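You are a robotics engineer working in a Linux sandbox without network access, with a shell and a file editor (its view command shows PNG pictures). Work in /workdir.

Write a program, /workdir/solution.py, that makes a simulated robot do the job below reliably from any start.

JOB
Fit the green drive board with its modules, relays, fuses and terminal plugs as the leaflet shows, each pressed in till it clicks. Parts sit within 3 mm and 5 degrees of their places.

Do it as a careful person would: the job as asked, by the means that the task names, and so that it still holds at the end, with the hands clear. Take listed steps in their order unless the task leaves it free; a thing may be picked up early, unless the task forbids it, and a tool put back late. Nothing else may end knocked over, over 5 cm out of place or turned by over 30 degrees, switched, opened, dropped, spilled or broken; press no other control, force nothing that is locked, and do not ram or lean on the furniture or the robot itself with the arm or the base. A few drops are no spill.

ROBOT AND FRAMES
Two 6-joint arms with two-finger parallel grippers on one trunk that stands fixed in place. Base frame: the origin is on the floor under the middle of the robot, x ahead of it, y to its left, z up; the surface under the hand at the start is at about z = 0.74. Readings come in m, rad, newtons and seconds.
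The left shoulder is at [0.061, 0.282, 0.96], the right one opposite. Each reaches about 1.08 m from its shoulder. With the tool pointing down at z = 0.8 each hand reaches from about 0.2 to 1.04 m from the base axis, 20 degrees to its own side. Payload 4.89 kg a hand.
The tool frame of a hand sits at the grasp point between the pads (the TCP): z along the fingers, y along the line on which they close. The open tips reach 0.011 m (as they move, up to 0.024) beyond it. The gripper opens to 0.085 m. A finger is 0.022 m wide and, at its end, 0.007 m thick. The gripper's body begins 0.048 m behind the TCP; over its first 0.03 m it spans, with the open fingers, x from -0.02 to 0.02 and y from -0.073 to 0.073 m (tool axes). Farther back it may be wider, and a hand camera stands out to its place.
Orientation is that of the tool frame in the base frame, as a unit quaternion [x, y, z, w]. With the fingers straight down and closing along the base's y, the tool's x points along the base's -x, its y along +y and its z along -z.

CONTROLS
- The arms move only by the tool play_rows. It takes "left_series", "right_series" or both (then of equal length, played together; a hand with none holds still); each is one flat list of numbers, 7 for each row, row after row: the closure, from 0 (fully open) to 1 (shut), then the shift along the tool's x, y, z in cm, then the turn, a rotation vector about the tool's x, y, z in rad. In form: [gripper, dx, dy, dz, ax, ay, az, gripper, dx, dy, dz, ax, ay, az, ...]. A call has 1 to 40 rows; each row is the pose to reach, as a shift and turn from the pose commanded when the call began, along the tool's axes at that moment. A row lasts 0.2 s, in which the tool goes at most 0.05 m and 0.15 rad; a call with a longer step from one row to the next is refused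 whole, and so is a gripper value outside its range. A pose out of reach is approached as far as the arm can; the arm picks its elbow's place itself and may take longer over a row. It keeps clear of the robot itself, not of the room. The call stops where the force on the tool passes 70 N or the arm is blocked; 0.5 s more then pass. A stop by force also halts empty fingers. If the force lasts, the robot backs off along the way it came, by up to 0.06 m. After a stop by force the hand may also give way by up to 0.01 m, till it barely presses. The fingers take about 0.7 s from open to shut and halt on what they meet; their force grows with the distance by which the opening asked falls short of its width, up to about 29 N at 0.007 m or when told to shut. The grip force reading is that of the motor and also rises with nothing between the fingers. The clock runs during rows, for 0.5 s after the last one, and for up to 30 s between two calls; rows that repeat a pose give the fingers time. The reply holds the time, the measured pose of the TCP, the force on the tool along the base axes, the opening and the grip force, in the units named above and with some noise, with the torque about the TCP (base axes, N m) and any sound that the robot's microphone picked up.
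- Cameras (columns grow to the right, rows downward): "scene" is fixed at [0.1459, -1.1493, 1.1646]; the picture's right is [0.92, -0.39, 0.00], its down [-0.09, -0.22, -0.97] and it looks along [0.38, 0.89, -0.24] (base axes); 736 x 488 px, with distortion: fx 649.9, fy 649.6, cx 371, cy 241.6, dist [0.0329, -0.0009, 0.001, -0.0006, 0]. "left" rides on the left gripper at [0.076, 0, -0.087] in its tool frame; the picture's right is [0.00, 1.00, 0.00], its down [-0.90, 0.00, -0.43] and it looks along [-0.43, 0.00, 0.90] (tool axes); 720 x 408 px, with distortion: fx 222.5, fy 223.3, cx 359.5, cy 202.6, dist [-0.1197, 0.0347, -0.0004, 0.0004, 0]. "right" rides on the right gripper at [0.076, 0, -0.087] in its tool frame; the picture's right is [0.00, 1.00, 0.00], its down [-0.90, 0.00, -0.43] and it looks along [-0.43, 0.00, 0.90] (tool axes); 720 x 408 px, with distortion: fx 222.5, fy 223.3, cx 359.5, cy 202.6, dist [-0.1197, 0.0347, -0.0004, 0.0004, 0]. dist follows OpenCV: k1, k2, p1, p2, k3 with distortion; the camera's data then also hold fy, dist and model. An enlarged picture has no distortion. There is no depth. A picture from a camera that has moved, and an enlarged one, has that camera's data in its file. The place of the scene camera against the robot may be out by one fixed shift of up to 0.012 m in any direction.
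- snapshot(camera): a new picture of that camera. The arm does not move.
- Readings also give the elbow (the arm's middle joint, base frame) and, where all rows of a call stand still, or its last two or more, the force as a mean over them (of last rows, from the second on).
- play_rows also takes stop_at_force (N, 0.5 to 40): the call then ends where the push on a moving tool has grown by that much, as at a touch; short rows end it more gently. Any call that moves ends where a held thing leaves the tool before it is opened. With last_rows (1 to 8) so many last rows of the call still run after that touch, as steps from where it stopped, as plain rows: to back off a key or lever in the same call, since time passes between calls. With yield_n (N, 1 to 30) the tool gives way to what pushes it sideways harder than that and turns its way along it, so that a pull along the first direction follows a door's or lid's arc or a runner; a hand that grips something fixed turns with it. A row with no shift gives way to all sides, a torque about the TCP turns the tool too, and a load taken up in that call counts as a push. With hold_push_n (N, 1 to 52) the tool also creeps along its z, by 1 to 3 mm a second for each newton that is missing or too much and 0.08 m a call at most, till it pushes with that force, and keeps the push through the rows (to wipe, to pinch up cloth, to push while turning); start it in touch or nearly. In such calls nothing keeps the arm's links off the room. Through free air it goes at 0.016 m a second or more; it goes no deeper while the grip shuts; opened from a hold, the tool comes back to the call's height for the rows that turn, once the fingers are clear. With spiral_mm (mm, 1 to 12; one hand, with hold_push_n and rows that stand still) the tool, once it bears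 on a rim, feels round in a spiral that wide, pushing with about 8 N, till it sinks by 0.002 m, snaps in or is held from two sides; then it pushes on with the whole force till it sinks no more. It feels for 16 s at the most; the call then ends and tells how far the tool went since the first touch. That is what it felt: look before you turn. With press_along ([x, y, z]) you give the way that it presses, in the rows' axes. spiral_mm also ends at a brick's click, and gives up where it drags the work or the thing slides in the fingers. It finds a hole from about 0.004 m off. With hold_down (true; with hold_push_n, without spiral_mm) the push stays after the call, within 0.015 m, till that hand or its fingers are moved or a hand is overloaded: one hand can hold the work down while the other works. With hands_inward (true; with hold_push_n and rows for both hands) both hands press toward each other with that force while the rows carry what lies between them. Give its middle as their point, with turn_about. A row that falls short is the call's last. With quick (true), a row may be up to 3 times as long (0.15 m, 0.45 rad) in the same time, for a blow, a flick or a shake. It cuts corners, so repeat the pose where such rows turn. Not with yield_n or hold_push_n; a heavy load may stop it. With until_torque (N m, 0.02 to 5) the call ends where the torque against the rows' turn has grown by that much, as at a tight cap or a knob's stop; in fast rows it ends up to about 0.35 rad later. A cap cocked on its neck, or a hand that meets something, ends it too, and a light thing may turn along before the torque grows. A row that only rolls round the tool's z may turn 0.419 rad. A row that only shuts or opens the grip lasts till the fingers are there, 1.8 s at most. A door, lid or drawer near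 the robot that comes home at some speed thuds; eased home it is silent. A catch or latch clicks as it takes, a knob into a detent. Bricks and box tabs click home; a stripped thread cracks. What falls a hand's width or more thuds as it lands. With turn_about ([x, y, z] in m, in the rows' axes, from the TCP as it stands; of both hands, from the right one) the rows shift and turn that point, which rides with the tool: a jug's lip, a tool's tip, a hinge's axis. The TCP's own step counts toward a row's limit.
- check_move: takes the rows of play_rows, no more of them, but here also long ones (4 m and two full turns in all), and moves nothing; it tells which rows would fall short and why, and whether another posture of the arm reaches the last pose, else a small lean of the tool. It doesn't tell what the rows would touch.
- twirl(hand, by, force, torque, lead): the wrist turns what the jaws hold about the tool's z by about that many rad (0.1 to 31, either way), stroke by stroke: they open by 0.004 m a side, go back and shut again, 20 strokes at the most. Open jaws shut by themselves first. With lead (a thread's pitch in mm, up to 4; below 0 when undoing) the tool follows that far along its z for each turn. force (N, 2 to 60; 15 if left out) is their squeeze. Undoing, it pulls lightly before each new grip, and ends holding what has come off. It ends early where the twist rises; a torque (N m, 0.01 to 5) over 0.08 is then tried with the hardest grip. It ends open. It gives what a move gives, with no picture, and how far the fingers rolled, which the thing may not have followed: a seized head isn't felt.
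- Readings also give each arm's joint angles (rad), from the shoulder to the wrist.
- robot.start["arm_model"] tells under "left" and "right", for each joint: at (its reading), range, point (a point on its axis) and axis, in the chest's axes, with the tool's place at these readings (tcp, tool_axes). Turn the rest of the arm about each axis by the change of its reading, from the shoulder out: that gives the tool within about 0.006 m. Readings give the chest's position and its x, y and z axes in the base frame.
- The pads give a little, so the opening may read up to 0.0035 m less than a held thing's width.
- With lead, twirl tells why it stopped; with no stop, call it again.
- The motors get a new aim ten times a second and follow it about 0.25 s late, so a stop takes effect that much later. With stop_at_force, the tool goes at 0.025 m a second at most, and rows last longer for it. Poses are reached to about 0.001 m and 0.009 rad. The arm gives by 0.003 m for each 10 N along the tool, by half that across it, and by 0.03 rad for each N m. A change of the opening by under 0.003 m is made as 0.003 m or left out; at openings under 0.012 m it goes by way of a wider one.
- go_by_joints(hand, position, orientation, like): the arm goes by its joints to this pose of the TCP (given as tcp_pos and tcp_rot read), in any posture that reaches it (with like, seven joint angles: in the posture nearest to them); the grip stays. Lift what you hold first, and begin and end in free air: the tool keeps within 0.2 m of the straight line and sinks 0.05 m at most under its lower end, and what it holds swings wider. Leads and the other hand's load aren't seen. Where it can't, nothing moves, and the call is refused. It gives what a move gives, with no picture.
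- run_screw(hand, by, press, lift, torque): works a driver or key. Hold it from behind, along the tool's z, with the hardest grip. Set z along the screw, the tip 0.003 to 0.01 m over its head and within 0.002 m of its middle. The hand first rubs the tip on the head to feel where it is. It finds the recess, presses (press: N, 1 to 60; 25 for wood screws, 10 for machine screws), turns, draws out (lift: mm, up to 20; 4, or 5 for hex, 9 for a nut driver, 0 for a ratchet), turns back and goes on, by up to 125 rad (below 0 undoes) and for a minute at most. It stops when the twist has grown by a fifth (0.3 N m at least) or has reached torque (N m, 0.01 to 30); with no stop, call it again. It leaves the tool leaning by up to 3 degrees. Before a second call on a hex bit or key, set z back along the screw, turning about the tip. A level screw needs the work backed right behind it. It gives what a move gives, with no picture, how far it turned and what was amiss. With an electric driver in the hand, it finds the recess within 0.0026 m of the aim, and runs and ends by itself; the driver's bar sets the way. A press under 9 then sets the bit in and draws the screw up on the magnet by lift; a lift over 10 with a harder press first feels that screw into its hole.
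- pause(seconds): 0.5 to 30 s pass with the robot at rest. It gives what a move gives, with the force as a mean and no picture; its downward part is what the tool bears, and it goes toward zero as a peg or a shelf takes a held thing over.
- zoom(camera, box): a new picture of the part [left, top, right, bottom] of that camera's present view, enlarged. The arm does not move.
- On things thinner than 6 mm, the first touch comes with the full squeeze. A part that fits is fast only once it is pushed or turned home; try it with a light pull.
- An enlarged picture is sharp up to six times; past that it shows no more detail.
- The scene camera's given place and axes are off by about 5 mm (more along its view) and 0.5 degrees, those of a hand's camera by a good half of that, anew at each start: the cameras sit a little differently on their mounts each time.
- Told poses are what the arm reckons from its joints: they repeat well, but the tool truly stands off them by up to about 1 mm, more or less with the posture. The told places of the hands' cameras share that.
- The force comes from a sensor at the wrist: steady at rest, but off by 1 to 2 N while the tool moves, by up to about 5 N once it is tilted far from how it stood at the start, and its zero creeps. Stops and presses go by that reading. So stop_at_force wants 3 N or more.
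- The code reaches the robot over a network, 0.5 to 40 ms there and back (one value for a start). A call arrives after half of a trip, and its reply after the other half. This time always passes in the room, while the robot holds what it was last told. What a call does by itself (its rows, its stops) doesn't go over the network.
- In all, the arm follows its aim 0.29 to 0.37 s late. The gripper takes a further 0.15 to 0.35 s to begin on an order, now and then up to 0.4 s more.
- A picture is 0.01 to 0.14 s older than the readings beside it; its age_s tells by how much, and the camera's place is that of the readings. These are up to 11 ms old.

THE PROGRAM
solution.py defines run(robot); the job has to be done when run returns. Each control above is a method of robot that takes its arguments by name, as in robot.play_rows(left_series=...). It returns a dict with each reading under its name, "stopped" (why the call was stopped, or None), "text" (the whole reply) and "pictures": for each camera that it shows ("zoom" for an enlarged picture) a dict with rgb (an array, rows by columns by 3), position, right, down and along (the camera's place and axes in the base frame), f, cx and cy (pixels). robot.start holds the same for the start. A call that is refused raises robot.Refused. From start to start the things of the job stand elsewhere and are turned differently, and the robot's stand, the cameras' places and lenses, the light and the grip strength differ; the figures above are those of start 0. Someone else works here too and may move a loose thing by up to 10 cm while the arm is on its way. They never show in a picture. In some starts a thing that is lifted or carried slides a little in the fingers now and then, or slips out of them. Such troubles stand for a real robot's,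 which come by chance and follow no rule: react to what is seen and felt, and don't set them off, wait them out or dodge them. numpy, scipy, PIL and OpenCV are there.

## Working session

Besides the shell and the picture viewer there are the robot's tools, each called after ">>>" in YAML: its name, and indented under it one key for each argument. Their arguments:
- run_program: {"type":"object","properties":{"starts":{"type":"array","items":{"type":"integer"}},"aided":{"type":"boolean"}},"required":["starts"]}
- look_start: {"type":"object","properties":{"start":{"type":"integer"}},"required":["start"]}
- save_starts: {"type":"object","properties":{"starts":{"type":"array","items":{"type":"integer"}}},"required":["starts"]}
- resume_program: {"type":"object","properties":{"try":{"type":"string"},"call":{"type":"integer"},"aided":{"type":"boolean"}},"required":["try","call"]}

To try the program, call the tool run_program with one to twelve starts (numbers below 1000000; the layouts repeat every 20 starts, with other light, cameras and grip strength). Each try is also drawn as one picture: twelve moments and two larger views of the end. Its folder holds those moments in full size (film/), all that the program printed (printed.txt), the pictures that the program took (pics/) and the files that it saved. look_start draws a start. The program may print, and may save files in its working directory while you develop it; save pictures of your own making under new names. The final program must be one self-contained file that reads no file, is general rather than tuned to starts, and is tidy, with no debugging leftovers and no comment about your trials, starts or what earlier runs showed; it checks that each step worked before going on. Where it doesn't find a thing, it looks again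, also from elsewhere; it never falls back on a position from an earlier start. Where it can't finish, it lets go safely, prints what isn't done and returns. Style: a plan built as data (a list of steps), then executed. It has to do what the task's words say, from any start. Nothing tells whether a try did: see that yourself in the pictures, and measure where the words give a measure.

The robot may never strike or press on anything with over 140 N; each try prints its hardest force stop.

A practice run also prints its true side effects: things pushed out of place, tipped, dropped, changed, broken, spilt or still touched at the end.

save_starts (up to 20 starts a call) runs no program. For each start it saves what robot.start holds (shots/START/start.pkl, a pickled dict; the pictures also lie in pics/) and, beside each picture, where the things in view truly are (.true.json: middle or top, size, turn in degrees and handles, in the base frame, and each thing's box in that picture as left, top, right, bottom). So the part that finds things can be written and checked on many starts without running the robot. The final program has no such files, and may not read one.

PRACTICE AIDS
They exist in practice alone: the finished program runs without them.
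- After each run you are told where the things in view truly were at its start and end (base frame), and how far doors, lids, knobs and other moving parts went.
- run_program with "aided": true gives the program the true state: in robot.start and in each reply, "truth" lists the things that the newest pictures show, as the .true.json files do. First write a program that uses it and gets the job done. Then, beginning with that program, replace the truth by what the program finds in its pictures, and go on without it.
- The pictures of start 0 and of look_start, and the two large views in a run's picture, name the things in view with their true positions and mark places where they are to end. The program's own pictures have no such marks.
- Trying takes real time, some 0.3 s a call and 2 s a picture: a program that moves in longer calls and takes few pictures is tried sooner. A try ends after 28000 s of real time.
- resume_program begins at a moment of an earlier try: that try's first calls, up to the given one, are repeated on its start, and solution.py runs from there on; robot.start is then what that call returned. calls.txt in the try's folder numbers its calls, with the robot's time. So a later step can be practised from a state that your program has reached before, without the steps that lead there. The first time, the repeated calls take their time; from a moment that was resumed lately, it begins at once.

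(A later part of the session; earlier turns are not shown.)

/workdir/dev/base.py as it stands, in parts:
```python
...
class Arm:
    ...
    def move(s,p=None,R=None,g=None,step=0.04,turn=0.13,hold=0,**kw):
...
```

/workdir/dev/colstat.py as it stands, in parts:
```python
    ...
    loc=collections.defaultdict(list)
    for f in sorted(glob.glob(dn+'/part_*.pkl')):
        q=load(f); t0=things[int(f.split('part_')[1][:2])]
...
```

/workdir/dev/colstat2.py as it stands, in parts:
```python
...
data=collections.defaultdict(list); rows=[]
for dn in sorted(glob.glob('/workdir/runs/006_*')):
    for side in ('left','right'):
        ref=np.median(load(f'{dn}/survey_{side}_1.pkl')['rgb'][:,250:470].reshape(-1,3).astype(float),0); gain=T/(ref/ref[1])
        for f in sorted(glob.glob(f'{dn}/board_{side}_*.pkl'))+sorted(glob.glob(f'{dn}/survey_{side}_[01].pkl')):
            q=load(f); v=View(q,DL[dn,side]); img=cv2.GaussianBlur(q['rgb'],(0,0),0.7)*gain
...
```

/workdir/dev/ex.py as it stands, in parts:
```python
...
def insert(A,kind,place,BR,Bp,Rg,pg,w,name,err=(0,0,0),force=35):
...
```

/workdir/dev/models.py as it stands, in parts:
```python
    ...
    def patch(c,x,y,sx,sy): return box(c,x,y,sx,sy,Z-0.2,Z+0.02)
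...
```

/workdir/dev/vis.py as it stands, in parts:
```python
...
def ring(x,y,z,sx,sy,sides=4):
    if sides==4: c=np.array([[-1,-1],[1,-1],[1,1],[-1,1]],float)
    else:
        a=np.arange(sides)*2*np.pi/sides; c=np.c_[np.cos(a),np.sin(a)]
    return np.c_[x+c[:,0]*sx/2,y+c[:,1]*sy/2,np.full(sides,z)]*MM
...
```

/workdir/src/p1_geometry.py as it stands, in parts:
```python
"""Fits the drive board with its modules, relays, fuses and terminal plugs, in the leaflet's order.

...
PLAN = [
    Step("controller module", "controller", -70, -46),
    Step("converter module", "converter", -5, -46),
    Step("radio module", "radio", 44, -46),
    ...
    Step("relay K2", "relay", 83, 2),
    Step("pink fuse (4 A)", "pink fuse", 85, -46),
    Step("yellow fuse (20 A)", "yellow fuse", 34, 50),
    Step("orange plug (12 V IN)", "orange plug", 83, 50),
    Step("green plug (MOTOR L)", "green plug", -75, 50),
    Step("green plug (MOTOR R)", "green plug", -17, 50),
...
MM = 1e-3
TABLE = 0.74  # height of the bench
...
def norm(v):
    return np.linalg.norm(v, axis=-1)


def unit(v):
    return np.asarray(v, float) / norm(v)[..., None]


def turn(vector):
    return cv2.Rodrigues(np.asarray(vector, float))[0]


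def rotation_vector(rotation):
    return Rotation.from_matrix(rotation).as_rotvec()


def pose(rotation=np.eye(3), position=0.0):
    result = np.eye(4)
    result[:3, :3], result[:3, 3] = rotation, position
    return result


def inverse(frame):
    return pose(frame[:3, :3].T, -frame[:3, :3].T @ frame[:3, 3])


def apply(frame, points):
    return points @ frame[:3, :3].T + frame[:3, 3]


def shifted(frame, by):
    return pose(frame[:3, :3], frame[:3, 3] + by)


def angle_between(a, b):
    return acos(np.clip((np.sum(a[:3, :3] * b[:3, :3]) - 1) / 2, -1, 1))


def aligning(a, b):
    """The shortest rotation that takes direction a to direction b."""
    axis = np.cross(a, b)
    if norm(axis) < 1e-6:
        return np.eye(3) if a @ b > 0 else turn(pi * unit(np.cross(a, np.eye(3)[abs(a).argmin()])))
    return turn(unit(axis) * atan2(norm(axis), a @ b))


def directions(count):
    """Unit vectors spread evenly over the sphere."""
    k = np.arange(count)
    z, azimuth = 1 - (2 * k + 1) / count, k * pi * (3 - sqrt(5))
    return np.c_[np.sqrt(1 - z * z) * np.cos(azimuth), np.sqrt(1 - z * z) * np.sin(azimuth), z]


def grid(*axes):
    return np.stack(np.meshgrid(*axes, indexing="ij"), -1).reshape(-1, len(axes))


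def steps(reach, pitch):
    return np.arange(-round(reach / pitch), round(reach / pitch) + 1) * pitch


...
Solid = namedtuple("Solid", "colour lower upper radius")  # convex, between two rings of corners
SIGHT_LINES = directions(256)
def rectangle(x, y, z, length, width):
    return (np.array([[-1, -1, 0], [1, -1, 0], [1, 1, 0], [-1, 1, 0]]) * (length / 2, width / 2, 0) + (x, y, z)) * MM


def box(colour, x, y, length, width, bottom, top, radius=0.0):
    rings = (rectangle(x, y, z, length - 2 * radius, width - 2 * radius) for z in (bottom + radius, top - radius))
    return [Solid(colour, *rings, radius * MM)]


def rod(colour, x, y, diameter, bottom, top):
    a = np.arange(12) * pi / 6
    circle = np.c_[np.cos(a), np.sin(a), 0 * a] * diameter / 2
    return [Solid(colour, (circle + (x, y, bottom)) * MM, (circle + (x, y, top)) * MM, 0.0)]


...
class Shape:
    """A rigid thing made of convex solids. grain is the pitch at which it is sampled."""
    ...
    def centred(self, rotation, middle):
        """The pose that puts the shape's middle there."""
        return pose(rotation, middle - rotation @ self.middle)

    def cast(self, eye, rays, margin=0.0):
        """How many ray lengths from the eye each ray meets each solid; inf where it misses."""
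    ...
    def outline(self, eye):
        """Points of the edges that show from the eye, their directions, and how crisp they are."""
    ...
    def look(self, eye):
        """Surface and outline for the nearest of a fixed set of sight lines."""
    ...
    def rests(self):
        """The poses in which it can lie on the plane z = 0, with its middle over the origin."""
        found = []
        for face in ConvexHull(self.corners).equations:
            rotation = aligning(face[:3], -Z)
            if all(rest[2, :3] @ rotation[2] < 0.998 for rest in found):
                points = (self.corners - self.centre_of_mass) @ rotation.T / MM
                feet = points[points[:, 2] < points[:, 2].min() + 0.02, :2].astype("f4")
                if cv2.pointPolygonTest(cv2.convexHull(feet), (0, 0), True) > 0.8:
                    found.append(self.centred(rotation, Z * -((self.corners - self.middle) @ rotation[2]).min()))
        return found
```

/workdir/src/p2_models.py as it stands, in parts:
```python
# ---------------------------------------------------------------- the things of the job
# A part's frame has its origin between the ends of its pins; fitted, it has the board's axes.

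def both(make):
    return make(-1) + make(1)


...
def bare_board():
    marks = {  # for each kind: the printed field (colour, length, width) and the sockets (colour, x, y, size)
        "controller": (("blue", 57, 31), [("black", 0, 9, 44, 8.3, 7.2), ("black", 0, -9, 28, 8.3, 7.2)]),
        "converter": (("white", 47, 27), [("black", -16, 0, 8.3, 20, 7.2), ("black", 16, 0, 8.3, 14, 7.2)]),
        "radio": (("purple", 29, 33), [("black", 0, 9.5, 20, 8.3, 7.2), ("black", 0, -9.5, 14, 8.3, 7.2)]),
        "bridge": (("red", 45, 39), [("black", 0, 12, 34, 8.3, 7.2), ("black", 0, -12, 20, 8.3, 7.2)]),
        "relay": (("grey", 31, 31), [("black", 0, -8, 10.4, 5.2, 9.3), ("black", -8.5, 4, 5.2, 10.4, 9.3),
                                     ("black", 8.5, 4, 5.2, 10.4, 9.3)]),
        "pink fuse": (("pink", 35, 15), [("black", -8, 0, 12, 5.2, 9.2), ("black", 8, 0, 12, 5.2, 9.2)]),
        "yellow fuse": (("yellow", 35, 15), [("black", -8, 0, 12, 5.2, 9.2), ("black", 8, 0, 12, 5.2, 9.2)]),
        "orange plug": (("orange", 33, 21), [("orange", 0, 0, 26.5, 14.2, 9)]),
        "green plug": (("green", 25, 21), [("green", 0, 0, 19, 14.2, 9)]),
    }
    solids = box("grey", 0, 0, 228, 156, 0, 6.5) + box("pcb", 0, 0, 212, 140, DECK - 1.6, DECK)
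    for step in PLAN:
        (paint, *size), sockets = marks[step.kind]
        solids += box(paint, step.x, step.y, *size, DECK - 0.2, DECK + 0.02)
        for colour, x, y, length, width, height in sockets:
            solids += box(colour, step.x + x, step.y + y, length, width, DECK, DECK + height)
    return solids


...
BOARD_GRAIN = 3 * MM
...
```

```bash
cd /workdir/src && sed -i 's/(0, 0), True) > 0.8:/(0, 0), True) > 1.0:/' p1_geometry.py && cat > p3_robot_model.py <<'E'
# ---------------------------------------------------------------- the gripper and the arm

OPENING = 0.0852
DOWN = np.diag([-1.0, 1.0, -1.0])
SHOULDER = np.array([0.06, 0.42, 0.96])  # where the first two axes of the left arm meet
UPPER_ARM, FOREARM, SIDE_STEP, WRIST, TOOL = 0.425, 0.392, 0.1335, 0.100, 0.242
JOINT_RANGES = np.array([[-2.9, 2.9], [-1.6, 1.9], [0.25, 2.75], [-1.1, 4.7], [0.2, 2.9], [-2.98, 2.98]])


def tip_length(width):
    """How far the finger tips reach beyond the TCP at this opening."""
    return sqrt(0.0575 ** 2 - (width / 2 - 0.00565) ** 2) - 0.033


@lru_cache(maxsize=None)
def fingers(width_mm):
    """The fingers and their links in the tool's frame."""
    half, tip = width_mm / 2, tip_length(width_mm * MM) / MM
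    return Shape(both(lambda s: box("pad", 0, s * (half + 3.75), 22, 7.5, tip - 37.5, tip)
                      + box("finger", 0, s * (half + 6.5), 15, 13, tip - 45, tip - 6)
                      + [Solid("links", rectangle(0, s * 42, -90, 40, 72),
                               rectangle(0, s * (half + 18.5), tip - 36, 40, 35), 0.0)]), 5 * MM)


def skin(solids, pitch):
    """Points all over the solids' sides and ends."""
    points = []
    for _, lower, upper, _ in solids:
        rings = [(lower, upper)] + [(ring, ring.mean(0) + 0 * ring) for ring in (lower, upper)]
        for a, b in rings:
            for i in range(len(a)):
                across, along = (np.linspace(0, 1, int(norm(v) / pitch) + 2)[:, None]
                                 for v in (a[i] - a[i - 1], b[i] - a[i]))
                near, far = (ring[i - 1] + across[:-1] * (ring[i] - ring[i - 1]) for ring in (a, b))
                points.append((near + along[:, None] * (far - near)).reshape(-1, 3))
    return np.vstack(points)


HAND_POINTS = skin(box("body", 0, 0, 50, 98, -100, -45) + rod("flange", 0, 0, 96, -200, -95)
                   + box("plug", -44, 0, 38, 44, -130, -80) + box("camera", 82, 0, 50, 46, -125, -78), 16 * MM)


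@lru_cache(maxsize=None)
def gripper_points(width_mm):
    solids = fingers(width_mm).solids
    return np.vstack([skin([s], 8 * MM if s.colour == "links" else 3 * MM) for s in solids] + [HAND_POINTS])


def joints(sign, tool):
    """The six joint angles of the left (sign 1) or right (-1) arm for a tool pose; None if out of reach."""
    mirror = np.array([1, sign, 1])
    axes = tool[:3, :3] * mirror * mirror[:, None]
    wrist = tool[:3, 3] * mirror - SHOULDER - TOOL * axes[:, 2]
    if hypot(wrist[0], wrist[1]) <= SIDE_STEP:
        return None
    azimuth = atan2(wrist[1], wrist[0]) + asin(SIDE_STEP / hypot(wrist[0], wrist[1]))
    into_plane = turn(-azimuth * Z)
    wrist, axes = into_plane @ wrist, into_plane @ axes
    pitch, roll = atan2(-axes[0, 2], -axes[2, 2]), asin(np.clip(axes[1, 2], -1, 1))
    out, up = wrist[0] - WRIST * cos(pitch), wrist[2] + WRIST * sin(pitch)
    bend = (out ** 2 + up ** 2 - UPPER_ARM ** 2 - FOREARM ** 2) / (2 * UPPER_ARM * FOREARM)
    if abs(bend) > 1:
        return None
    elbow = acos(bend)
    lift = atan2(out, up) - atan2(FOREARM * sin(elbow), UPPER_ARM + FOREARM * bend)
    spin = (turn(pitch * Y) @ turn(roll * X)).T @ axes @ DOWN
    angles = np.array([-azimuth, lift, elbow, lift + elbow - pitch, pi / 2 + roll, atan2(spin[1, 0], spin[0, 0])])
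    return angles if ((angles > JOINT_RANGES[:, 0]) & (angles < JOINT_RANGES[:, 1])).all() else None


def tool_axes(sign, q):
    mirror = np.array([1, sign, 1])
    axes = turn(-q[0] * Z) @ turn((q[1] + q[2] - q[3]) * Y) @ turn((q[4] - pi / 2) * X) @ turn(q[5] * Z) @ DOWN
    return axes * mirror * mirror[:, None]


def wrist_points(sign, tool, q):
    """Points on the undersides of the three wrist housings."""
    plane, pitch = turn(-q[0] * Z) * np.array([[1], [sign], [1]]), q[1] + q[2] - q[3]
    third = tool[:3, 3] - TOOL * tool[:3, 2]
    second = third - WRIST * plane @ (cos(pitch), 0, -sin(pitch))
    ball = 0.07 * SIGHT_LINES[SIGHT_LINES[:, 2] < 0.3]
    return np.vstack([third + ball, second + ball, second + SIDE_STEP * plane[:, 1] + ball])


def path(sign, start, goal):
    """Tool poses in row-sized steps: the TCP goes straight, the wrist turns within its ranges."""
    a, b = joints(sign, start), joints(sign, goal)
    if a is None or b is None:
        return None
    way = goal[:3, 3] - start[:3, 3]
    axes = [tool_axes(sign, a + (b - a) * k / 8) for k in range(9)]
    count = int(max(norm(way) / 0.035, 8 * max(map(angle_between, axes, axes[1:])) / 0.12)) + 1
    return [pose(tool_axes(sign, a + (b - a) * k / count), start[:3, 3] + way * k / count) for k in range(1, count + 1)]


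E
cat > p4_vision.py <<'E'
# ---------------------------------------------------------------- colours

# Each colour as it looks where the bench reads BENCH: its tones, and how much white sheen it can take.
BENCH = np.array([84.0, 110.0, 108.0])
COLOURS = {
    "bench": ([(84, 110, 108)], 0),
    "red": ([(126, 28, 28), (176, 51, 49)], 110),
    "blue": ([(25, 55, 125), (58, 97, 165)], 110),
    "purple": ([(61, 38, 79), (66, 30, 98), (127, 84, 158)], 110),
    "pcb": ([(46, 95, 58), (34, 92, 50)], 110),
    "green": ([(58, 130, 64)], 15),
    "yellow": ([(194, 155, 29)], 15),
    "orange": ([(189, 94, 31)], 15),
    "pink": ([(188, 110, 126)], 15),
    "brass": ([(117, 84, 28), (170, 125, 40)], 15),
    "grey": ([(102, 101, 97), (130, 130, 126)], 0),
    "metal": ([(110, 104, 94), (190, 183, 168)], 0),
    "white": ([(167, 162, 147), (208, 202, 185)], 0),
    "dark": ([(61, 59, 54)], 0),
    "black": ([(20, 20, 19), (36, 34, 32)], 0),
    "beige": ([(186, 175, 148), (150, 140, 118)], 0),
}
TONE_START, TONE_STEP, TONE_COUNT = np.array([-1.3, -1.8, 2.5]), np.array([0.03, 0.03, 0.12]), (104, 108, 28)


def tone(rgb):
    """Red against green, blue against both, and brightness, all as logarithms."""
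    return np.log(rgb + 12) @ np.array([[1, -1, 0], [-0.5, -0.5, 1], [1 / 3, 1 / 3, 1 / 3]], "f4").T


@lru_cache(maxsize=None)
def tone_table(colour):
    """How well each tone matches the colour, in any light."""
    bases, sheen = COLOURS[colour]
    axes = [(start + step * np.arange(count)).astype("f4") for start, step, count in zip(TONE_START, TONE_STEP, TONE_COUNT)]
    table = np.zeros(TONE_COUNT, "f4")
    for base, shade, white in product(bases, (0.5, 0.65, 0.8, 1, 1.25), np.linspace(0, sqrt(sheen), 1 + sheen // 12) ** 2):
        centre = tone(np.minimum(np.multiply(base, shade) + white, 255))
        spread = 0.07 + 0.08 * norm(centre[:2])
        a, b, light = (np.exp(-0.5 * ((axis - c) / s) ** 2) for axis, c, s in zip(axes, centre, (spread, spread, 0.2)))
        table = np.maximum(table, (a[:, None, None] * b[:, None] * light).astype("f4"))
    return np.minimum(1.5 * table, 1).astype("f2").ravel()


def tone_numbers(rgb):
    cells = np.clip(np.round((tone(rgb) - TONE_START) / TONE_STEP), 0, np.subtract(TONE_COUNT, 1)).astype(int)
    return np.ravel_multi_index(np.moveaxis(cells, -1, 0), TONE_COUNT)


def matches(numbers, colour):
    return tone_table(colour)[numbers].astype("f4")


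def white_balance(images):
    """The gains that make the bench, which fills most of these pictures, read BENCH."""
    pixels = np.vstack([cv2.blur(image, (5, 5))[::5, ::5].reshape(-1, 3) for image in images]).astype("f4")
    usual = np.median(pixels, axis=0)
    for tolerance in (0.2, 0.1, 0.06):
        usual = np.median(pixels[norm((tone(pixels) - tone(usual))[:, :2]) < tolerance], axis=0)
    return (BENCH / usual).astype("f4")


# ---------------------------------------------------------------- pictures

class Camera:
    """What is learnt about a hand camera: how it sits off its told pose, and its colour gains."""

    def __init__(self):
        self.offset, self.gains = np.eye(4), np.ones(3, "f4")


class View:
    """An enlarged picture of a hand camera. before may hold the same view from an earlier time."""

    def __init__(self, picture, camera, tool, width):
        self.rgb, self.focal, self.centre = picture["rgb"], picture["f"], np.array([picture["cx"], picture["cy"]])
        axes = Rotation.from_matrix(np.c_[picture["right"], picture["down"], picture["along"]]).as_matrix()
        self.told, self.camera, self.before = pose(axes, picture["position"]), camera, None
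        self.tool, self.fingers = tool, fingers(round(width / MM))
        self.size = np.array(self.rgb.shape[1::-1])

    @property
    def frame(self):
        return self.told @ self.camera.offset

    @property
    def eye(self):
        return self.frame[:3, 3]

    def project(self, points):
        local = apply(inverse(self.frame), points)
        return self.focal * local[..., :2] / np.maximum(local[..., 2:], 1e-3) + self.centre

    def sample(self, points, pitch):
        """The balanced colours at an array of points spaced by pitch, and which of them are in plain sight."""
        pixels = self.project(points).astype("f4")
        blur = 0.4 * pitch * self.focal / norm(points.reshape(-1, 3).mean(0) - self.eye)
        rgb = cv2.remap(cv2.GaussianBlur(self.rgb, (0, 0), max(blur, 0.8)), pixels, None, cv2.INTER_LINEAR,
                        borderMode=cv2.BORDER_REPLICATE)
        seen = cv2.remap(1 - self.silhouette(self.fingers, self.tool, 4), pixels, None, cv2.INTER_NEAREST)
        return rgb * self.camera.gains, seen > 0

    def silhouette(self, shape, frame, margin):
        """A mask of the pixels that the shape covers, grown by margin pixels."""
        mask = np.zeros(self.rgb.shape[:2], "u1")
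        for solid in shape.solids:
            corners = np.clip(self.project(apply(frame, np.vstack([solid.lower, solid.upper]))), -2e4, 2e4)
            cv2.fillConvexPoly(mask, cv2.convexHull(np.round(corners).astype("i4")), 1)
        return cv2.dilate(mask, disc(margin))

    def shows(self, points, screens=()):
        """Which points lie in the picture, and not behind the fingers or the (shape, frame) screens."""
        pixels = self.project(points)
        shown = ((pixels > 4) & (pixels < self.size - 5)).all(1)
        for shape, frame, margin in [(self.fingers, self.tool, 0.8 * MM)] + [(*screen, 0) for screen in screens]:
            eye = apply(inverse(frame), self.eye)
            shown &= shape.cast(eye, apply(inverse(frame), points) - eye, margin).min(1) > 0.998
        return shown


def disc(radius):
    return cv2.getStructuringElement(cv2.MORPH_ELLIPSE, (2 * int(radius) + 1,) * 2)


def evidence(view, points, pitch, colours):
    """For each colour, how much more the view shows it than the background at an array of points."""
    rgb, seen = view.sample(points, pitch)
    numbers = tone_numbers(rgb)
    background = matches(numbers, "bench")
    if view.before is not None:
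        earlier = np.sqrt(view.before.sample(points, pitch)[0] + 8)
        change = np.min([norm(np.sqrt(rgb + 8) - np.roll(earlier, by, (0, 1))) for by in product((-1, 0, 1), repeat=2)], axis=0)
        background = np.maximum(background, np.exp(-(change / 0.9) ** 2))
    return [(matches(numbers, colour) * (1 - background) - background) * seen for colour in colours], rgb, seen


# ---------------------------------------------------------------- finding a shape's pose

Fit = namedtuple("Fit", "frame score colour edges")  # colour, edges: how well each agrees in the worst view
EDGE_WAYS = 8
EDGE_WORTH = 4 * MM  # an edge counts like a strip of the right colour this wide
ON_BENCH = (0.01, 0.01, 0.5 * MM, 0.003, 0.003, 0.2)  # how far a fit may shift along, and turn about, each axis
FREE = (0.01, 0.01, 0.01, 0.3, 0.3, 0.3)


class Patch:
    """The part of a view around a point, resampled as layers: one for each colour and each edge direction."""

    def __init__(self, view, shape, middle, reach):
        self.view, self.shape, self.eye = view, shape, view.eye
        self.axes = aligning(Z, unit(middle - self.eye))
        self.focal = norm(middle - self.eye) / shape.grain
        self.half = int(1.15 * (shape.radius + reach) / shape.grain) + 3
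        fine = (np.arange(4 * self.half + 2) - 2 * self.half - 0.5) * shape.grain / 2
        points = middle + fine[None, :, None] * self.axes[:, 0] + fine[:, None, None] * self.axes[:, 1]
        layers, rgb, seen = evidence(view, points, shape.grain / 2, shape.colours)
        across, down = (cv2.Sobel(np.sqrt(rgb + 8), -1, *order) / 4 for order in ((1, 0), (0, 1)))
        plus, cross = np.sum(across ** 2 - down ** 2, -1), 2 * np.sum(across * down, -1)
        seen = cv2.erode(seen.astype("u1"), disc(2))
        for way in np.arange(EDGE_WAYS) * 2 * pi / EDGE_WAYS:
            strength = np.sqrt(np.maximum(-plus * cos(way) - cross * sin(way), 0))
            layers.append((cv2.dilate(np.clip(strength / 1.5 - 0.1, 0, 1), disc(1)) - 0.3) * seen)
        self.layers = np.stack([cv2.resize(layer.astype("f4"), None, fx=0.5, fy=0.5, interpolation=cv2.INTER_AREA)
                                for layer in layers])

    def cells(self, points):
        local = (points - self.eye) @ self.axes
        return self.focal * local[..., :2] / local[..., 2:] + self.half

    def scores(self, frame, reach):
        """How well the shape fits when it is shifted across the patch by up to reach cells."""
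        surface, colours, edge, ways = self.shape.look(apply(inverse(frame), self.eye))
        ways = ways @ frame[:3, :3].T @ self.axes
        ways = np.round(np.arctan2(ways[:, 1], ways[:, 0]) / pi * EDGE_WAYS).astype(int) % EDGE_WAYS
        windows = sliding_window_view(self.layers, (2 * reach + 1,) * 2, axis=(1, 2))
        total, grain = 0, self.shape.grain
        for points, layer, worth in ((surface, colours, (1.6 * grain) ** 2),
                                     (edge, len(self.shape.colours) + ways, EDGE_WORTH * grain)):
            u, v = np.clip(np.round(self.cells(apply(frame, points))).astype(int) - reach, 0, windows.shape[1] - 1).T
            total = total + worth * windows[layer, v, u].sum(0)
        return total

    def grade(self, frame, screens):
        """The score of a pose, its mean colour evidence, and the share of its edges that are there."""
        surface, colours = self.shape.surface(apply(inverse(frame), self.eye), self.shape.grain)
        surface = apply(frame, surface)
        u, v = np.clip(np.round(self.cells(surface)).astype(int), 0, 2 * self.half).T
        colour = self.layers[colours, v, u][self.view.shows(surface, screens)]
        _, _, miss, strength, crisp = find_edges(self.view, self.shape, frame, self.shape.grain, screens)
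        support = strength * np.exp(-(miss / (0.4 * self.shape.grain)) ** 2)
        score = self.shape.grain * (self.shape.grain * colour.sum() + EDGE_WORTH * crisp @ (support - 0.3))
        return score, colour.sum() / max(len(colour), len(surface) / 4), crisp @ support / (crisp.sum() + 5)


def find_edges(view, shape, frame, reach, screens=()):
    """Looks for the shape's edges within reach of where the pose puts them.

    Gives the edge points, the normals of the planes through them and the eye, how far along
    these the edges were found, how strong they are, and how crisp they should be.
    """
    points, ways, crisp = shape.outline(apply(inverse(frame), view.eye))
    points, ways = apply(frame, points), ways @ frame[:3, :3].T
    normals = np.cross(ways, unit(points - view.eye))
    keep = view.shows(points, screens) & (norm(normals) > 0.3)
    points, ways, normals, crisp = points[keep], ways[keep], unit(normals[keep]), crisp[keep]
    if not keep.any():
        return points, normals, crisp, crisp, crisp
    pitch = max(norm(points.mean(0) - view.eye) / view.focal, reach / 12)
    offsets = steps(max(reach, 1.5 * pitch) + 2 * pitch, pitch)
    lines = points[:, None] + offsets[:, None] * normals[:, None]
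    soft = softened(view)
    profile = np.mean([cv2.remap(soft, view.project(lines + aside * pitch * ways[:, None]).astype("f4"), None,
                                 cv2.INTER_LINEAR, borderMode=cv2.BORDER_REPLICATE) for aside in (-1.5, 0, 1.5)], axis=0)
    slope, offsets = norm(profile[:, 2:] - profile[:, :-2]), offsets[2:-2]
    left, middle, right = slope[:, :-2], slope[:, 1:-1], slope[:, 2:]
    peak = (middle > left) & (middle >= right)
    best = np.arange(len(points)), np.argmax(
        peak * np.minimum(middle, 2 + 0.2 * middle) * np.exp(-0.5 * (offsets / (0.6 * reach)) ** 2), axis=1)
    left, middle, right = left[best], middle[best], right[best]
    miss = offsets[best[1]] + pitch * np.clip(0.5 * (left - right) / np.minimum(left - 2 * middle + right, -1e-6), -0.5, 0.5)
    return points, normals, miss, np.clip((middle - 0.25) / 0.8, 0, 1) * peak[best], crisp


@lru_cache(maxsize=4)
def softened(view):
    return cv2.GaussianBlur(np.sqrt(view.rgb * view.camera.gains + 8), (0, 0), 0.8)


def refine(views, shape, frame, freedom, reaches, screens=(), axes=np.eye(3)):
    """Draws the pose onto the edges in the views. freedom is given along the axes, reaches in mm."""
    stiffness, moved = 1 / np.square(freedom), np.zeros(6)
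    for reach in np.multiply(reaches, MM):
        middle = apply(frame, shape.middle)
        normal_matrix, pull = np.diag(stiffness), -stiffness * moved
        for view in views:
            points, normals, miss, strength, crisp = find_edges(view, shape, frame, reach, screens)
            slopes = np.c_[normals @ axes, np.cross(points - middle, normals) @ axes]
            weights = strength * crisp / (1 + (miss / (0.35 * reach)) ** 2) ** 2 / (0.5 * MM) ** 2
            normal_matrix += slopes.T @ (slopes * weights[:, None])
            pull += slopes.T @ (weights * miss)
        change = np.linalg.solve(normal_matrix, pull)
        moved += change
        frame = shape.centred(turn(axes @ change[3:]) @ frame[:3, :3], middle + axes @ change[:3])
    return frame


def graded(patches, frame, screens=()):
    scores, colours, edges = zip(*(patch.grade(frame, screens) for patch in patches))
    return Fit(frame, sum(scores), min(colours), min(edges))


def search(views, shape, frames, shifts, freedom, screens=(), axes=np.eye(3), keep=6):
    """Tries every frame at every shift, refines the best that differ, and gives the best Fit of those."""
    middle = np.mean([apply(frame, shape.middle) for frame in frames], axis=0)
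    patches = [Patch(view, shape, middle, norm(shifts).max() + 0.005) for view in views]
    moves = [np.round(patch.cells(middle + shifts) - patch.half).astype(int) for patch in patches]
    reach, tried = abs(np.array(moves)).max(), []
    for frame in frames:
        total = sum(patch.scores(frame, reach)[move[:, 1] + reach, move[:, 0] + reach] for patch, move in zip(patches, moves))
        tried.append((total.max(), shifted(frame, shifts[total.argmax()])))
    chosen = []
    for _, frame in sorted(tried, key=lambda entry: -entry[0]):
        twins = [frame, frame @ pose(turn(pi * Z))] if shape.symmetric else [frame]
        if len(chosen) < keep and all(angle_between(twin, other) > 0.25 for twin in twins for other in chosen):
            chosen.append(frame)
    reaches = np.array([2, 2, 1.5, 1, 1, 0.6]) * shape.grain / MM
    fits = [graded(patches, refine(views, shape, frame, freedom, reaches, screens, axes), screens) for frame in chosen]
    best = max(fits, key=lambda fit: fit.score).frame
    return graded(patches, refine(views, shape, best, freedom, (1, 0.8, 0.6), screens, axes), screens)


def search_bench(views, shape, place, reach, rests=None, screens=()):
    """The best Fit among the poses in which the shape rests on the bench near the place."""
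    count = int(min(72, 1.8 * shape.radius / shape.grain))
    frames = [pose(turn(2 * pi * k / count * Z), (place[0], place[1], TABLE)) @ rest
              for rest in rests or shape.rests for k in range(count)]
    shifts = grid(steps(reach, shape.grain), steps(reach, shape.grain), [0])
    return search(views, shape, frames, shifts[norm(shifts) <= reach], ON_BENCH, screens)


def search_anyhow(views, shape, place, reach, screens=()):
    """The best Fit in any attitude, near the place in space; this takes two views."""
    frames = [shape.centred(turn(k * pi / 10 * Z) @ aligning(up, Z), place) for up in directions(130) for k in range(20)]
    shifts = grid(*[steps(reach, shape.grain)] * 3)
    return search(views, shape, frames, shifts[norm(shifts) <= reach], FREE, screens, keep=16)


E
cat > /workdir/dev/lib.py <<'E'
import sys,glob,pickle,time,os
src=''.join(open(f).read() for f in sorted(glob.glob('/workdir/src/p[0-9]*.py')))
open('/tmp/prog.py','w').write(src) if not os.path.exists('/tmp/prog.py') or open('/tmp/prog.py').read()!=src else None
sys.path.insert(0,'/tmp')
from prog import *
import prog
cv2.setNumThreads(1)
np.set_printoptions(precision=4,suppress=True,linewidth=170)
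def load(f): return pickle.load(open(f,'rb'))
d=np.radians
REST={'relay':turn(-pi/2*Y),'yellow fuse':turn(d(88)*X),'pink fuse':turn(d(88)*X),'green plug':turn(d(90)*X),'orange plug':turn(d(90)*X),'radio':turn(d(107)*Y)@turn(pi*Z)}
HGT={'bridge':27,'controller':19,'converter':21,'radio':37,'relay':34,'yellow fuse':30.6,'pink fuse':30.6,'green plug':25,'orange plug':25,'stand':14,'board':28}
BOARD=Shape(bare_board(),BOARD_GRAIN)
SH=dict(PARTS,stand=STAND,board=BOARD)
def kind_of(name):
    for k in ('bridge','controller','converter','radio','relay','stand'):
        if k in name: return k
    if name=='drive board': return 'board'
    if name.endswith('fuse'): return name
    if name.endswith('terminal plug'): return name.split()[0]+' plug'
def true_pose(t):
    k=kind_of(t['name']); R=turn(d(t['yaw'])*Z)@(REST.get(k,np.eye(3)) if t['tilt']>30 else np.eye(3))
    p=np.array(t['centre'])-R@[0,0,HGT[k]*5e-4]; p[2]+=0.74-(SH[k].corners@R.T+p)[:,2].min()
    return k,pose(R,p)
def err(sh,A,B):
    a=min(angle_between(A,B),angle_between(A@pose(turn(pi*Z)),B) if sh.symmetric else 9)
    return (apply(A,sh.middle)-apply(B,sh.middle))*1e3,np.degrees(a)
def draw(view,shape,T,im=None,col=(0,255,255),screens=()):
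    im=view.rgb[:,:,::-1].copy() if im is None else im
    P=apply(T,shape.outline(apply(inverse(T),view.eye))[0]); P=P[view.shows(P,screens)]
    for u in view.project(P): cv2.circle(im,tuple(np.round(u*16).astype(int)),12,col,-1,cv2.LINE_AA,4)
    return im
def old_view(pic,cam): return View(pic,cam,pose(pic['tcp'][1],pic['tcp'][0]),pic['width'])
def old_cams(dn):
    DL=load('/workdir/dev/deltas.pkl'); out={}
    for side in ('left','right'):
        c=Camera(); x=DL[dn,side]; c.offset=pose(turn(x[3:]),x[:3]); c.gains=white_balance([load(f)['rgb'] for f in sorted(glob.glob(f'{dn}/survey_{side}_*.pkl'))]); out[side]=c
    return out
def sheet(ims,cols,path,s=1):
    ims=[cv2.resize(i,None,fx=s,fy=s,interpolation=cv2.INTER_AREA) for i in ims]
    h=max(i.shape[0] for i in ims); w=max(i.shape[1] for i in ims)
    W=np.zeros((h*((len(ims)+cols-1)//cols),w*cols,3),np.uint8)
    for k,im in enumerate(ims): W[k//cols*h:k//cols*h+im.shape[0],k%cols*w:k%cols*w+im.shape[1]]=im
    cv2.imwrite(path,W)
def label(im,t): cv2.putText(im,t,(4,20),0,0.65,(0,255,255),2); return im
E
cat > /workdir/dev/t_parts.py <<'E'
from lib import *
bad=[];rows={};rng=np.random.default_rng(0);tt=0;n=0
for dn in sorted(glob.glob('/workdir/runs/006_*')):
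    cams=old_cams(dn)
    for f in sorted(glob.glob(dn+'/part_*.pkl')):
        pic=load(f); v=old_view(pic,cams[pic['side']]); nm=f.split('part_')[1][2:-4]
        c=[true_pose(t) for t in pic['truth'] if t['name'].replace(' ','').replace('terminal','')==nm]
        if not c: print('none',f); continue
        k,T=min(c,key=lambda e:norm(v.project(e[1][:3,3])-v.size/2)); sh=SH[k]
        if norm(v.project(apply(T,sh.middle))-v.size/2)>150: print('off',f); continue
        t=time.time(); fit=search_bench([v],sh,apply(T,sh.middle)+rng.uniform(-0.01,0.01,3),0.02); tt+=time.time()-t; n+=1
        e,a=err(sh,fit.frame,T); rows.setdefault(k,[]).append((fit.score*1e6,fit.colour,fit.edges,norm(e[:2]),a))
        if a>6 or norm(e)>5: print(f[-40:],e.round(1),round(a),np.round(fit[1:],2)); bad.append(label(draw(v,sh,fit.frame),f[17:-4]))
for k,r in rows.items(): print(k,len(r),np.min(r,0).round(2),np.median(r,0).round(2))
print(tt/n)
if bad: sheet(bad[:12],3,'/tmp/m.png',0.6)
E
cd /workdir/dev && time OMP_NUM_THREADS=1 python3 t_parts.py
```

```text
ir/runs/006_start13/part_05greyrelay.pkl [5.  0.9 0.4] 1 [0.   0.86 0.34]
ir/runs/006_start13/part_06greyrelay.pkl [-4.5  5.   4. ] 180 [0.   0.86 0.47]
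ir/runs/006_start13/part_10greenplug.pkl [4.9 3.3 0.1] 178 [0.  0.9 0.4]
ir/runs/006_start6/part_11orangeplug.pkl [ 0.8  0.3 -0.2] 93 [0.   0.83 0.52]
bridge 24 [1038.77    0.23    0.52    0.23    0.07] [1393.05    0.44    0.76    0.78    0.32]
controller 12 [1653.3     0.47    0.57    0.16    0.13] [2214.03    0.59    0.81    0.79    0.41]
converter 12 [913.19   0.6    0.43   0.15   0.13] [1538.64    0.8     0.84    0.73    0.44]
radio 12 [424.26   0.42   0.42   0.29   0.51] [1203.27    0.73    0.8     0.9     0.71]
relay 24 [1009.09    0.76    0.34    0.17    0.08] [1342.32    0.83    0.68    0.75    0.41]
yellow fuse 12 [743.3    0.65   0.32   0.16   0.45] [1172.21    0.89    0.8     0.48    0.6 ]
pink fuse 12 [731.9    0.82   0.3    0.2    0.4 ] [1264.32    0.93    0.88    0.73    0.7 ]
green plug 24 [554.42   0.84   0.4    0.23   0.02] [728.66   0.91   0.65   0.69   0.32]
orange plug 12 [794.83   0.77   0.5    0.41   0.03] [869.25   0.82   0.62   1.07   0.48]
0.2027728541029824
real	0m30.500s
user	0m30.020s
sys	0m0.243s
```

```bash
cd /workdir/src && python3 - <<'E'
s=open('p2_models.py').read()
s=s.replace('''solids = box("grey", 0, 0, 228, 156, 0, 6.5) + box("pcb", 0, 0, 212, 140, DECK - 1.6, DECK)''','''solids = box("pcb", 0, 0, 212, 140, DECK - 1.6, DECK) + box("grey", 0, 0, 228, 156, 0, 6.5)''')
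s=s.replace("# A part's frame has its origin between the ends of its pins; fitted, it has the board's axes.","# A part's frame has its origin between the ends of its pins; fitted, it has the board's axes.\n# The first solid of each thing has the colour by which it is spotted.")
open('p2_models.py','w').write(s)
s=open('p4_vision.py').read()
s=s.replace('''    "red": (''','''    "tape": ([(187, 150, 55)], 15),
    "red": (''')
s+='''def spots(view, shape, height, wanted=None):
    """(strength, place) wherever the view shows the shape's colours gathered, the strongest first."""
    pitch, own = 2 * MM, shape.solids[0].colour
    points = ground(view, pitch) + height * Z
    layers = dict(zip(shape.colours, evidence(view, points, pitch, shape.colours)[0]))
    amount = np.maximum(layers[own], 0.3 * np.max(list(layers.values()), axis=0)).clip(0)
    amount = cv2.GaussianBlur(amount if wanted is None else amount * wanted(points), (0, 0), shape.radius / pitch / 3)
    peaks = (amount > 0.07) & (amount == cv2.dilate(amount, np.ones((int(1.5 * shape.radius / pitch),) * 2)))
    return sorted(zip(amount[peaks], points[peaks]), key=lambda spot: -spot[0])


def ground(view, pitch):
    """An array of points on the bench that covers what the view shows of it steeply enough."""
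    rays = np.c_[(grid((0, 1), (0, 1)) * view.size - view.centre) / view.focal, np.ones(4)] @ view.frame[:3, :3].T
    ends = view.eye[:2] + (view.eye[2] - TABLE) * np.clip(rays[:, :2] / np.maximum(-rays[:, 2:], 0.1), -1.4, 1.4)
    xs, ys = (np.arange(round(low / pitch), round(high / pitch)) * pitch for low, high in zip(ends.min(0), ends.max(0)))
    return grid(xs, ys, [TABLE]).reshape(len(xs), len(ys), 3)


def calibrate(views, board, frames):
    """Finds the camera's offset with which all views agree on one level board on the bench.

    frames holds the board's pose as fitted in each view. Gives the common pose and the misfit.
    """
    camera, marks = views[0].camera, []
    for view, frame in zip(views, frames):
        points, normals, miss, strength, crisp = find_edges(view, board, frame, 0.7 * MM)
        seen = apply(inverse(view.frame), points + miss[:, None] * normals)
        planes = normals @ view.frame[:3, :3]
        weights = np.sqrt(strength * crisp / (1 + (miss / (0.3 * MM)) ** 2))
        marks.append((view.told, apply(inverse(frame), points), planes, np.sum(seen * planes, 1), weights))

    def unpack(x):
        return pose(turn(x[3:6]), x[:3]), pose(turn(x[8] * Z), (x[6], x[7], TABLE))

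    def misses(x):
        offset, common = unpack(x)
        return np.concatenate([weights * (np.sum(apply(inverse(told @ offset) @ common, points) * planes, 1) - depth)
                               for told, points, planes, depth, weights in marks])

    start = np.r_[np.zeros(6), frames[0][:2, 3], atan2(frames[0][1, 0], frames[0][0, 0])]
    usual = np.repeat([3 * MM, 0.005], 3)
    best = least_squares(lambda x: np.r_[misses(x) / MM, x[:6] / usual], start, x_scale=MM).x
    camera.offset, common = unpack(best)
    return common, sqrt(np.sum(misses(best) ** 2) / sum(mark[4] @ mark[4] for mark in marks))


'''
open('p4_vision.py','w').write(s)
E
cat > p5_map.py <<'E'
# ---------------------------------------------------------------- the map of the bench

MAP_CORNER, MAP_SIZE = np.array([0.15, -0.75]), (1150, 1400)  # cells of 1 mm, rows along x
CLUTTER_HEIGHT, BULK_HEIGHT, LEAFLET_HEIGHT, LEAFLET_SLOPE = 38 * MM, 0.12, 0.28, 2.0
CLEARANCE = 1.2 * MM


def cells(points):
    index = np.round((points[..., :2] - MAP_CORNER) / MM).astype(int)
    return np.clip(index[..., 0], 0, MAP_SIZE[0] - 1), np.clip(index[..., 1], 0, MAP_SIZE[1] - 1)


def distance_from(mask):
    return cv2.distanceTransform((~mask).astype("u1"), cv2.DIST_L2, 5) * MM


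def stamp(heights, shape, frame, margin):
    """Raises the heights to the top of the shape, widened by margin."""
    for solid, faces in zip(shape.solids, shape.faces):
        corners = apply(frame, np.vstack([solid.lower, solid.upper]))[:, :2] / MM
        extra = (solid.radius + margin) / MM
        xs, ys = (np.arange(np.ceil(low - extra), high + extra) * MM for low, high in zip(corners.min(0), corners.max(0)))
        points, normals = grid(xs, ys), faces[:, :3] @ frame[:3, :3].T
        room = faces[:, 3] + normals @ frame[:3, 3] + margin * norm(normals[:, :2]) - points @ normals[:, :2].T
        rising = normals[:, 2] >= 0
        top = (room[:, rising] / (normals[rising, 2] + 1e-9)).min(1)
        inside = top > (room[:, ~rising] / normals[~rising, 2]).max(1)
        where = cells(points[inside])
        heights[where] = np.maximum(heights[where], top[inside] - TABLE)


def clear(heights, points, clearance=CLEARANCE):
    return (points[:, 2] - TABLE - heights[cells(points)]).min() > clearance


class Map:
    """Where the bench is bare, and how high things stand elsewhere. Known things are (shape, frame) pairs."""

    def __init__(self, views, known):
        self.clutter, self.tape = np.ones(MAP_SIZE, bool), np.zeros(MAP_SIZE, "u1")
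        self.find_tape(views)
        self.update(views, known)
        bulk = distance_from(distance_from(~self.clutter) > 0.026) < 0.028
        depth = np.cumsum(bulk, axis=0)
        depth -= np.maximum.accumulate(np.where(bulk, 0, depth), axis=0)
        leaflets = np.logical_and.accumulate(bulk[::-1], axis=0)[::-1]
        tall = np.where(leaflets, np.minimum(LEAFLET_SLOPE * MM * depth, LEAFLET_HEIGHT), BULK_HEIGHT * bulk)
        self.tall = cv2.dilate(tall.astype("f4"), np.ones((7, 7)))

    def find_tape(self, views):
        """The marking tape is flat, so it counts as bare bench."""
        yellow = np.zeros(MAP_SIZE, "u1")
        for view in views:
            points = ground(view, MM)
            rgb, seen = view.sample(points, MM)
            yellow[cells(points[seen & (matches(tone_numbers(rgb), "tape") > 0.8)])] = 1
        lines = cv2.HoughLines(cv2.erode(yellow, disc(3)), 1, 0.004, 200)
        if lines is not None:
            distance, angle = lines[0, 0]
            rows, columns = np.ogrid[:MAP_SIZE[0], :MAP_SIZE[1]]
            self.tape[abs(columns * cos(angle) + rows * sin(angle) - distance) < 13] = 1

    def update(self, views, known, own=()):
        """Takes in views of one moment. What the own things cover counts as bare."""
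        looked, bare = np.zeros((2, *MAP_SIZE), bool)
        for view in views:
            points = ground(view, MM)
            rgb, seen = view.sample(points, MM)
            numbers, pixels = tone_numbers(rgb), view.project(points).astype("f4")

            def covered(things, margin):
                masks = [view.silhouette(*thing, margin * view.focal / norm(thing[1][:3, 3] - view.eye)) for thing in things]
                return cv2.remap(np.max(masks, axis=0), pixels, None, cv2.INTER_NEAREST) > 0 if masks else False

            tape = (matches(numbers, "tape") > 0.3) & (self.tape[cells(points)] > 0)
            plain = (matches(numbers, "bench") > 0.3) | tape | covered(own, 4 * MM)
            plain = cv2.morphologyEx(plain.astype("u1"), cv2.MORPH_CLOSE, disc(2)) > 0
            seen &= ~np.array(covered(known, 3 * MM))
            looked[cells(points[seen])] = True
            bare[cells(points[seen & plain])] = True
        footprints = np.zeros(MAP_SIZE, "f4")
        for thing in known:
            stamp(footprints, *thing, 8 * MM)
        self.clutter = np.where(looked, ~bare, self.clutter) & (footprints == 0)

    def heights(self, things, margin=2):
        """The height of each cell; margin (in cells) grows the clutter, or shrinks it if negative."""
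        clutter = (cv2.dilate if margin > 0 else cv2.erode)(self.clutter.astype("u1"), disc(abs(margin)))
        heights = np.maximum(self.tall, clutter * np.float32(CLUTTER_HEIGHT))
        for thing in things:
            stamp(heights, *thing, 0.7 * MM)
        return heights


E
cat > /workdir/dev/t_survey.py <<'E'
from lib import *
ims=[];DL={}
UNCAL=(0.01,0.01,0.01,0.02,0.02,0.1)
for dn in sorted(glob.glob('/workdir/runs/006_*')):
    t0=time.time()
    cams=old_cams(dn)
    for c in cams.values(): c.offset=np.eye(4)
    pics=[load(f) for f in sorted(glob.glob(dn+'/survey_*.pkl'))]; views=[old_view(p,cams[p['side']]) for p in pics]
    sp=sorted([(s,p,v) for v in views for s,p in spots(v,BOARD,0.018)],key=lambda e:-e[0])[:3]
    fits=[search_bench([v],BOARD,p,0.06,[pose()]) for s,p,v in sp]; fit=max(fits,key=lambda f:f.score)
    T=[true_pose(t)[1] for t in pics[1]['truth']+pics[4]['truth'] if t['name']=='drive board'][0]
    print(dn[-7:],[round(float(s),2) for s,_,_ in sp],[(round(f.colour,2),round(f.edges,2)) for f in fits].__repr__().replace('np.float32','').replace('np.float64',''),*err(BOARD,fit.frame,T),round(time.time()-t0,1))
    for side in cams:
        ps=[load(f) for f in sorted(glob.glob(f'{dn}/board_{side}_*.pkl'))]; vs=[old_view(p,cams[side]) for p in ps]
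        TT=[[true_pose(t)[1] for t in p['truth'] if t['name']=='drive board'][0] for p in ps]
        fs=[search([v],BOARD,[TT[0]@pose(turn(a*Z)) for a in steps(0.06,0.03)],grid(steps(0.02,BOARD_GRAIN),steps(0.02,BOARD_GRAIN),[0]),UNCAL,keep=1) for v in vs]
        B,mis=calibrate(vs,BOARD,[f.frame for f in fs]); o=cams[side].offset; DL[dn,side]=np.r_[o[:3,3],rotation_vector(o[:3,:3])]
        print('    ',side,len(vs),(DL[dn,side]*1e3).round(1),round(mis*1e3,2),err(BOARD,B,TT[0])[0].round(1),np.round([(f.colour,f.edges) for f in fs],2).ravel())
pickle.dump(DL,open('deltas.pkl','wb'))
E
cd /workdir/dev && cp deltas.pkl deltas_old.pkl && time OMP_NUM_THREADS=1 python3 t_survey.py
```

```text
_start1 [0.52, 0.51, 0.48] [((0.72), (0.66)), ((0.7), (0.66)), ((0.7), (0.74))] [-1.1037 -2.5742  1.6945] 0.606598560379934 4.0
     left 4 [ 2.2 -1.7  3.1 -4.4 -3.7 12.5] 0.28 [0.3 0.1 0. ] [0.72 0.84 0.73 0.82 0.72 0.87 0.77 0.83]
     right 4 [ 4.2 -0.5 -1.9 -2.2 -1.2  1.4] 0.22 [-0.2  0.5  0. ] [0.75 0.88 0.75 0.84 0.74 0.88 0.74 0.84]
start10 [0.53, 0.5, 0.49] [((0.75), (0.7)), ((0.68), (0.48)), ((0.66), (0.8))] [-2.1517  1.2271 -4.7217] 0.4403383422625632 3.3
     left 4 [ 0.6  0.8 -1.8 -6.  -7.9  3.5] 0.44 [-1.2 -0.2  0. ] [0.77 0.88 0.76 0.91 0.68 0.57 0.73 0.85]
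     right 4 [-0.1 -0.8 -0.6 -7.2  4.1  4.6] 0.32 [-0.1 -0.4  0. ] [0.77 0.86 0.77 0.87 0.72 0.85 0.73 0.82]
start13 [0.53, 0.52, 0.51] [((0.67), (0.46)), ((0.71), (0.54)), ((0.74), (0.74))] [-6.4601  0.9237  5.1219] 0.7398318094199017 3.0
     left 4 [ 1.9 -2.6  3.7 -0.2  2.4  3.2] 0.23 [-0.3 -1.   0. ] [0.78 0.86 0.76 0.89 0.74 0.89 0.72 0.84]
     right 4 [-2.4 -0.6  8.7 -9.6  2.7  2.4] 0.52 [-0.5 -0.7  0. ] [0.79 0.84 0.76 0.69 0.73 0.74 0.72 0.81]
start14 [0.54, 0.49, 0.47] [((0.75), (0.82)), ((0.77), (0.74)), ((0.59), (0.44))] [-2.5001  2.9213  4.7081] 0.3456778195077555 2.7
     left 4 [  1.1   0.6   0.1  -0.3 -11.4  10.1] 0.38 [0.2 0.4 0. ] [0.76 0.86 0.74 0.88 0.72 0.86 0.67 0.61]
     right 4 [-0.5 -1.8  5.8 -5.8 -6.7  3.8] 0.44 [-0.1  0.4  0. ] [0.82 0.89 0.77 0.7  0.73 0.87 0.74 0.84]
start16 [0.53, 0.48, 0.46] [((0.72), (0.71)), ((0.64), (0.37)), ((0.62), (0.62))] [-0.3148 -0.3197 -1.6511] 0.7424533800012367 2.9
     left 4 [-4.9  2.4 -2.1 -5.8 -3.7  5.3] 0.36 [0.5 0.9 0. ] [0.73 0.85 0.74 0.81 0.74 0.86 0.75 0.72]
     right 4 [ 2.1 -0.6 -0.4 -5.3 -1.1 -0.3] 0.42 [0.7 0.7 0. ] [0.77 0.9  0.73 0.65 0.75 0.89 0.77 0.85]
start18 [0.51, 0.45, 0.36] [((0.68), (0.48)), ((0.73), (0.67)), ((0.49), (0.7))] [-0.0455  3.5835 -2.2305] 1.6181041958219198 2.8
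     left 4 [-0.   2.1 -5.9 -4.3  5.1 -3.2] 0.46 [ 0.7 -0.5  0. ] [0.71 0.89 0.74 0.87 0.75 0.88 0.69 0.58]
     right 4 [-1.1 -1.5 -3.1 -6.3 -2.3  3.2] 0.28 [ 0.2 -0.   0. ] [0.77 0.87 0.76 0.85 0.75 0.86 0.77 0.84]
_start2 [0.52, 0.51, 0.51] [((0.65), (0.58)), ((0.71), (0.83)), ((0.67), (0.53))] [ 2.8556 -0.1005 -4.1833] 0.2562921121775472 3.0
     left 4 [ 1.3 -2.9 -2.9 -5.8 -3.8 -1.4] 0.2 [-0.1  0.3  0. ] [0.78 0.89 0.74 0.9  0.75 0.91 0.72 0.84]
     right 4 [ 2.1  3.1  4.6 -1.2 -6.7 13.9] 0.37 [-0.5 -0.2  0. ] [0.79 0.87 0.76 0.75 0.74 0.89 0.69 0.71]
_start3 [0.5, 0.5, 0.49] [((0.65), (0.69)), ((0.72), (0.72)), ((0.69), (0.56))] [ 2.9337 -2.5158 -2.5811] 0.3803239383050979 3.2
     left 4 [ 1.5  0.4  1.4 -5.3 -2.6  4.5] 0.19 [-0.  -0.7  0. ] [0.75 0.91 0.75 0.89 0.74 0.9  0.76 0.91]
     right 4 [ 1.5 -2.2 -1.5 -0.   2.8  5.9] 0.26 [0.1 0.5 0. ] [0.76 0.87 0.77 0.86 0.75 0.85 0.75 0.86]
_start4 [0.52, 0.49, 0.48] [((0.74), (0.82)), ((0.64), (0.46)), ((0.69), (0.56))] [-1.5934  1.6304  3.1549] 0.6138040122118728 2.9
     left 4 [-4.3  1.9 -4.4  3.1  3.6  3.5] 0.53 [ 0.2 -0.2  0. ] [0.77 0.83 0.75 0.86 0.73 0.83 0.61 0.6 ]
     right 4 [-0.1 -2.6  3.7 -7.1 -2.2 -3.3] 0.23 [0.2 0.  0. ] [0.8  0.89 0.79 0.9  0.75 0.86 0.73 0.83]
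_start5 [0.52, 0.49, 0.49] [((0.72), (0.57)), ((0.69), (0.57)), ((0.65), (0.5))] [ 1.1799 -1.0814  3.7412] 0.5875055195470297 2.9
     left 4 [-1.4 -3.2  6.2 -0.9  5.3 -3.5] 0.49 [0.5 0.  0. ] [0.76 0.9  0.72 0.63 0.71 0.82 0.76 0.83]
     right 4 [ 1.5 -2.1 -5.8 -2.6  5.7 -2.8] 0.33 [ 0.4 -0.4  0. ] [0.78 0.84 0.77 0.85 0.71 0.8  0.75 0.8 ]
_start6 [0.51, 0.51, 0.51] [((0.68), (0.44)), ((0.66), (0.46)), ((0.73), (0.57))] [-2.1897  2.3301 -0.8833] 1.4098757069385843 3.0
     left 4 [-2.1  3.4 -0.5 -3.6  3.4  6.4] 0.24 [0.2 0.7 0. ] [0.79 0.87 0.75 0.9  0.73 0.88 0.73 0.86]
     right 4 [ 2.3 -2.1  0.1 -9.3  3.   5.8] 0.27 [ 0.1 -0.2  0. ] [0.79 0.87 0.79 0.89 0.73 0.85 0.71 0.82]
_start9 [0.5, 0.5, 0.49] [((0.73), (0.77)), ((0.62), (0.46)), ((0.66), (0.55))] [-3.7941  3.921  -7.4507] 0.6178079750408645 2.9
     left 4 [ 2.1  0.6  2.  -4.1 -2.3 -2.4] 0.28 [-0.6 -0.1  0. ] [0.77 0.83 0.74 0.87 0.72 0.86 0.71 0.83]
     right 4 [-3.1  1.9 -6.  -6.3 -3.8  8.5] 0.24 [-1.   0.4  0. ] [0.78 0.86 0.77 0.89 0.73 0.86 0.71 0.82]
real	1m1.020s
user	1m0.306s
sys	0m0.251s
```

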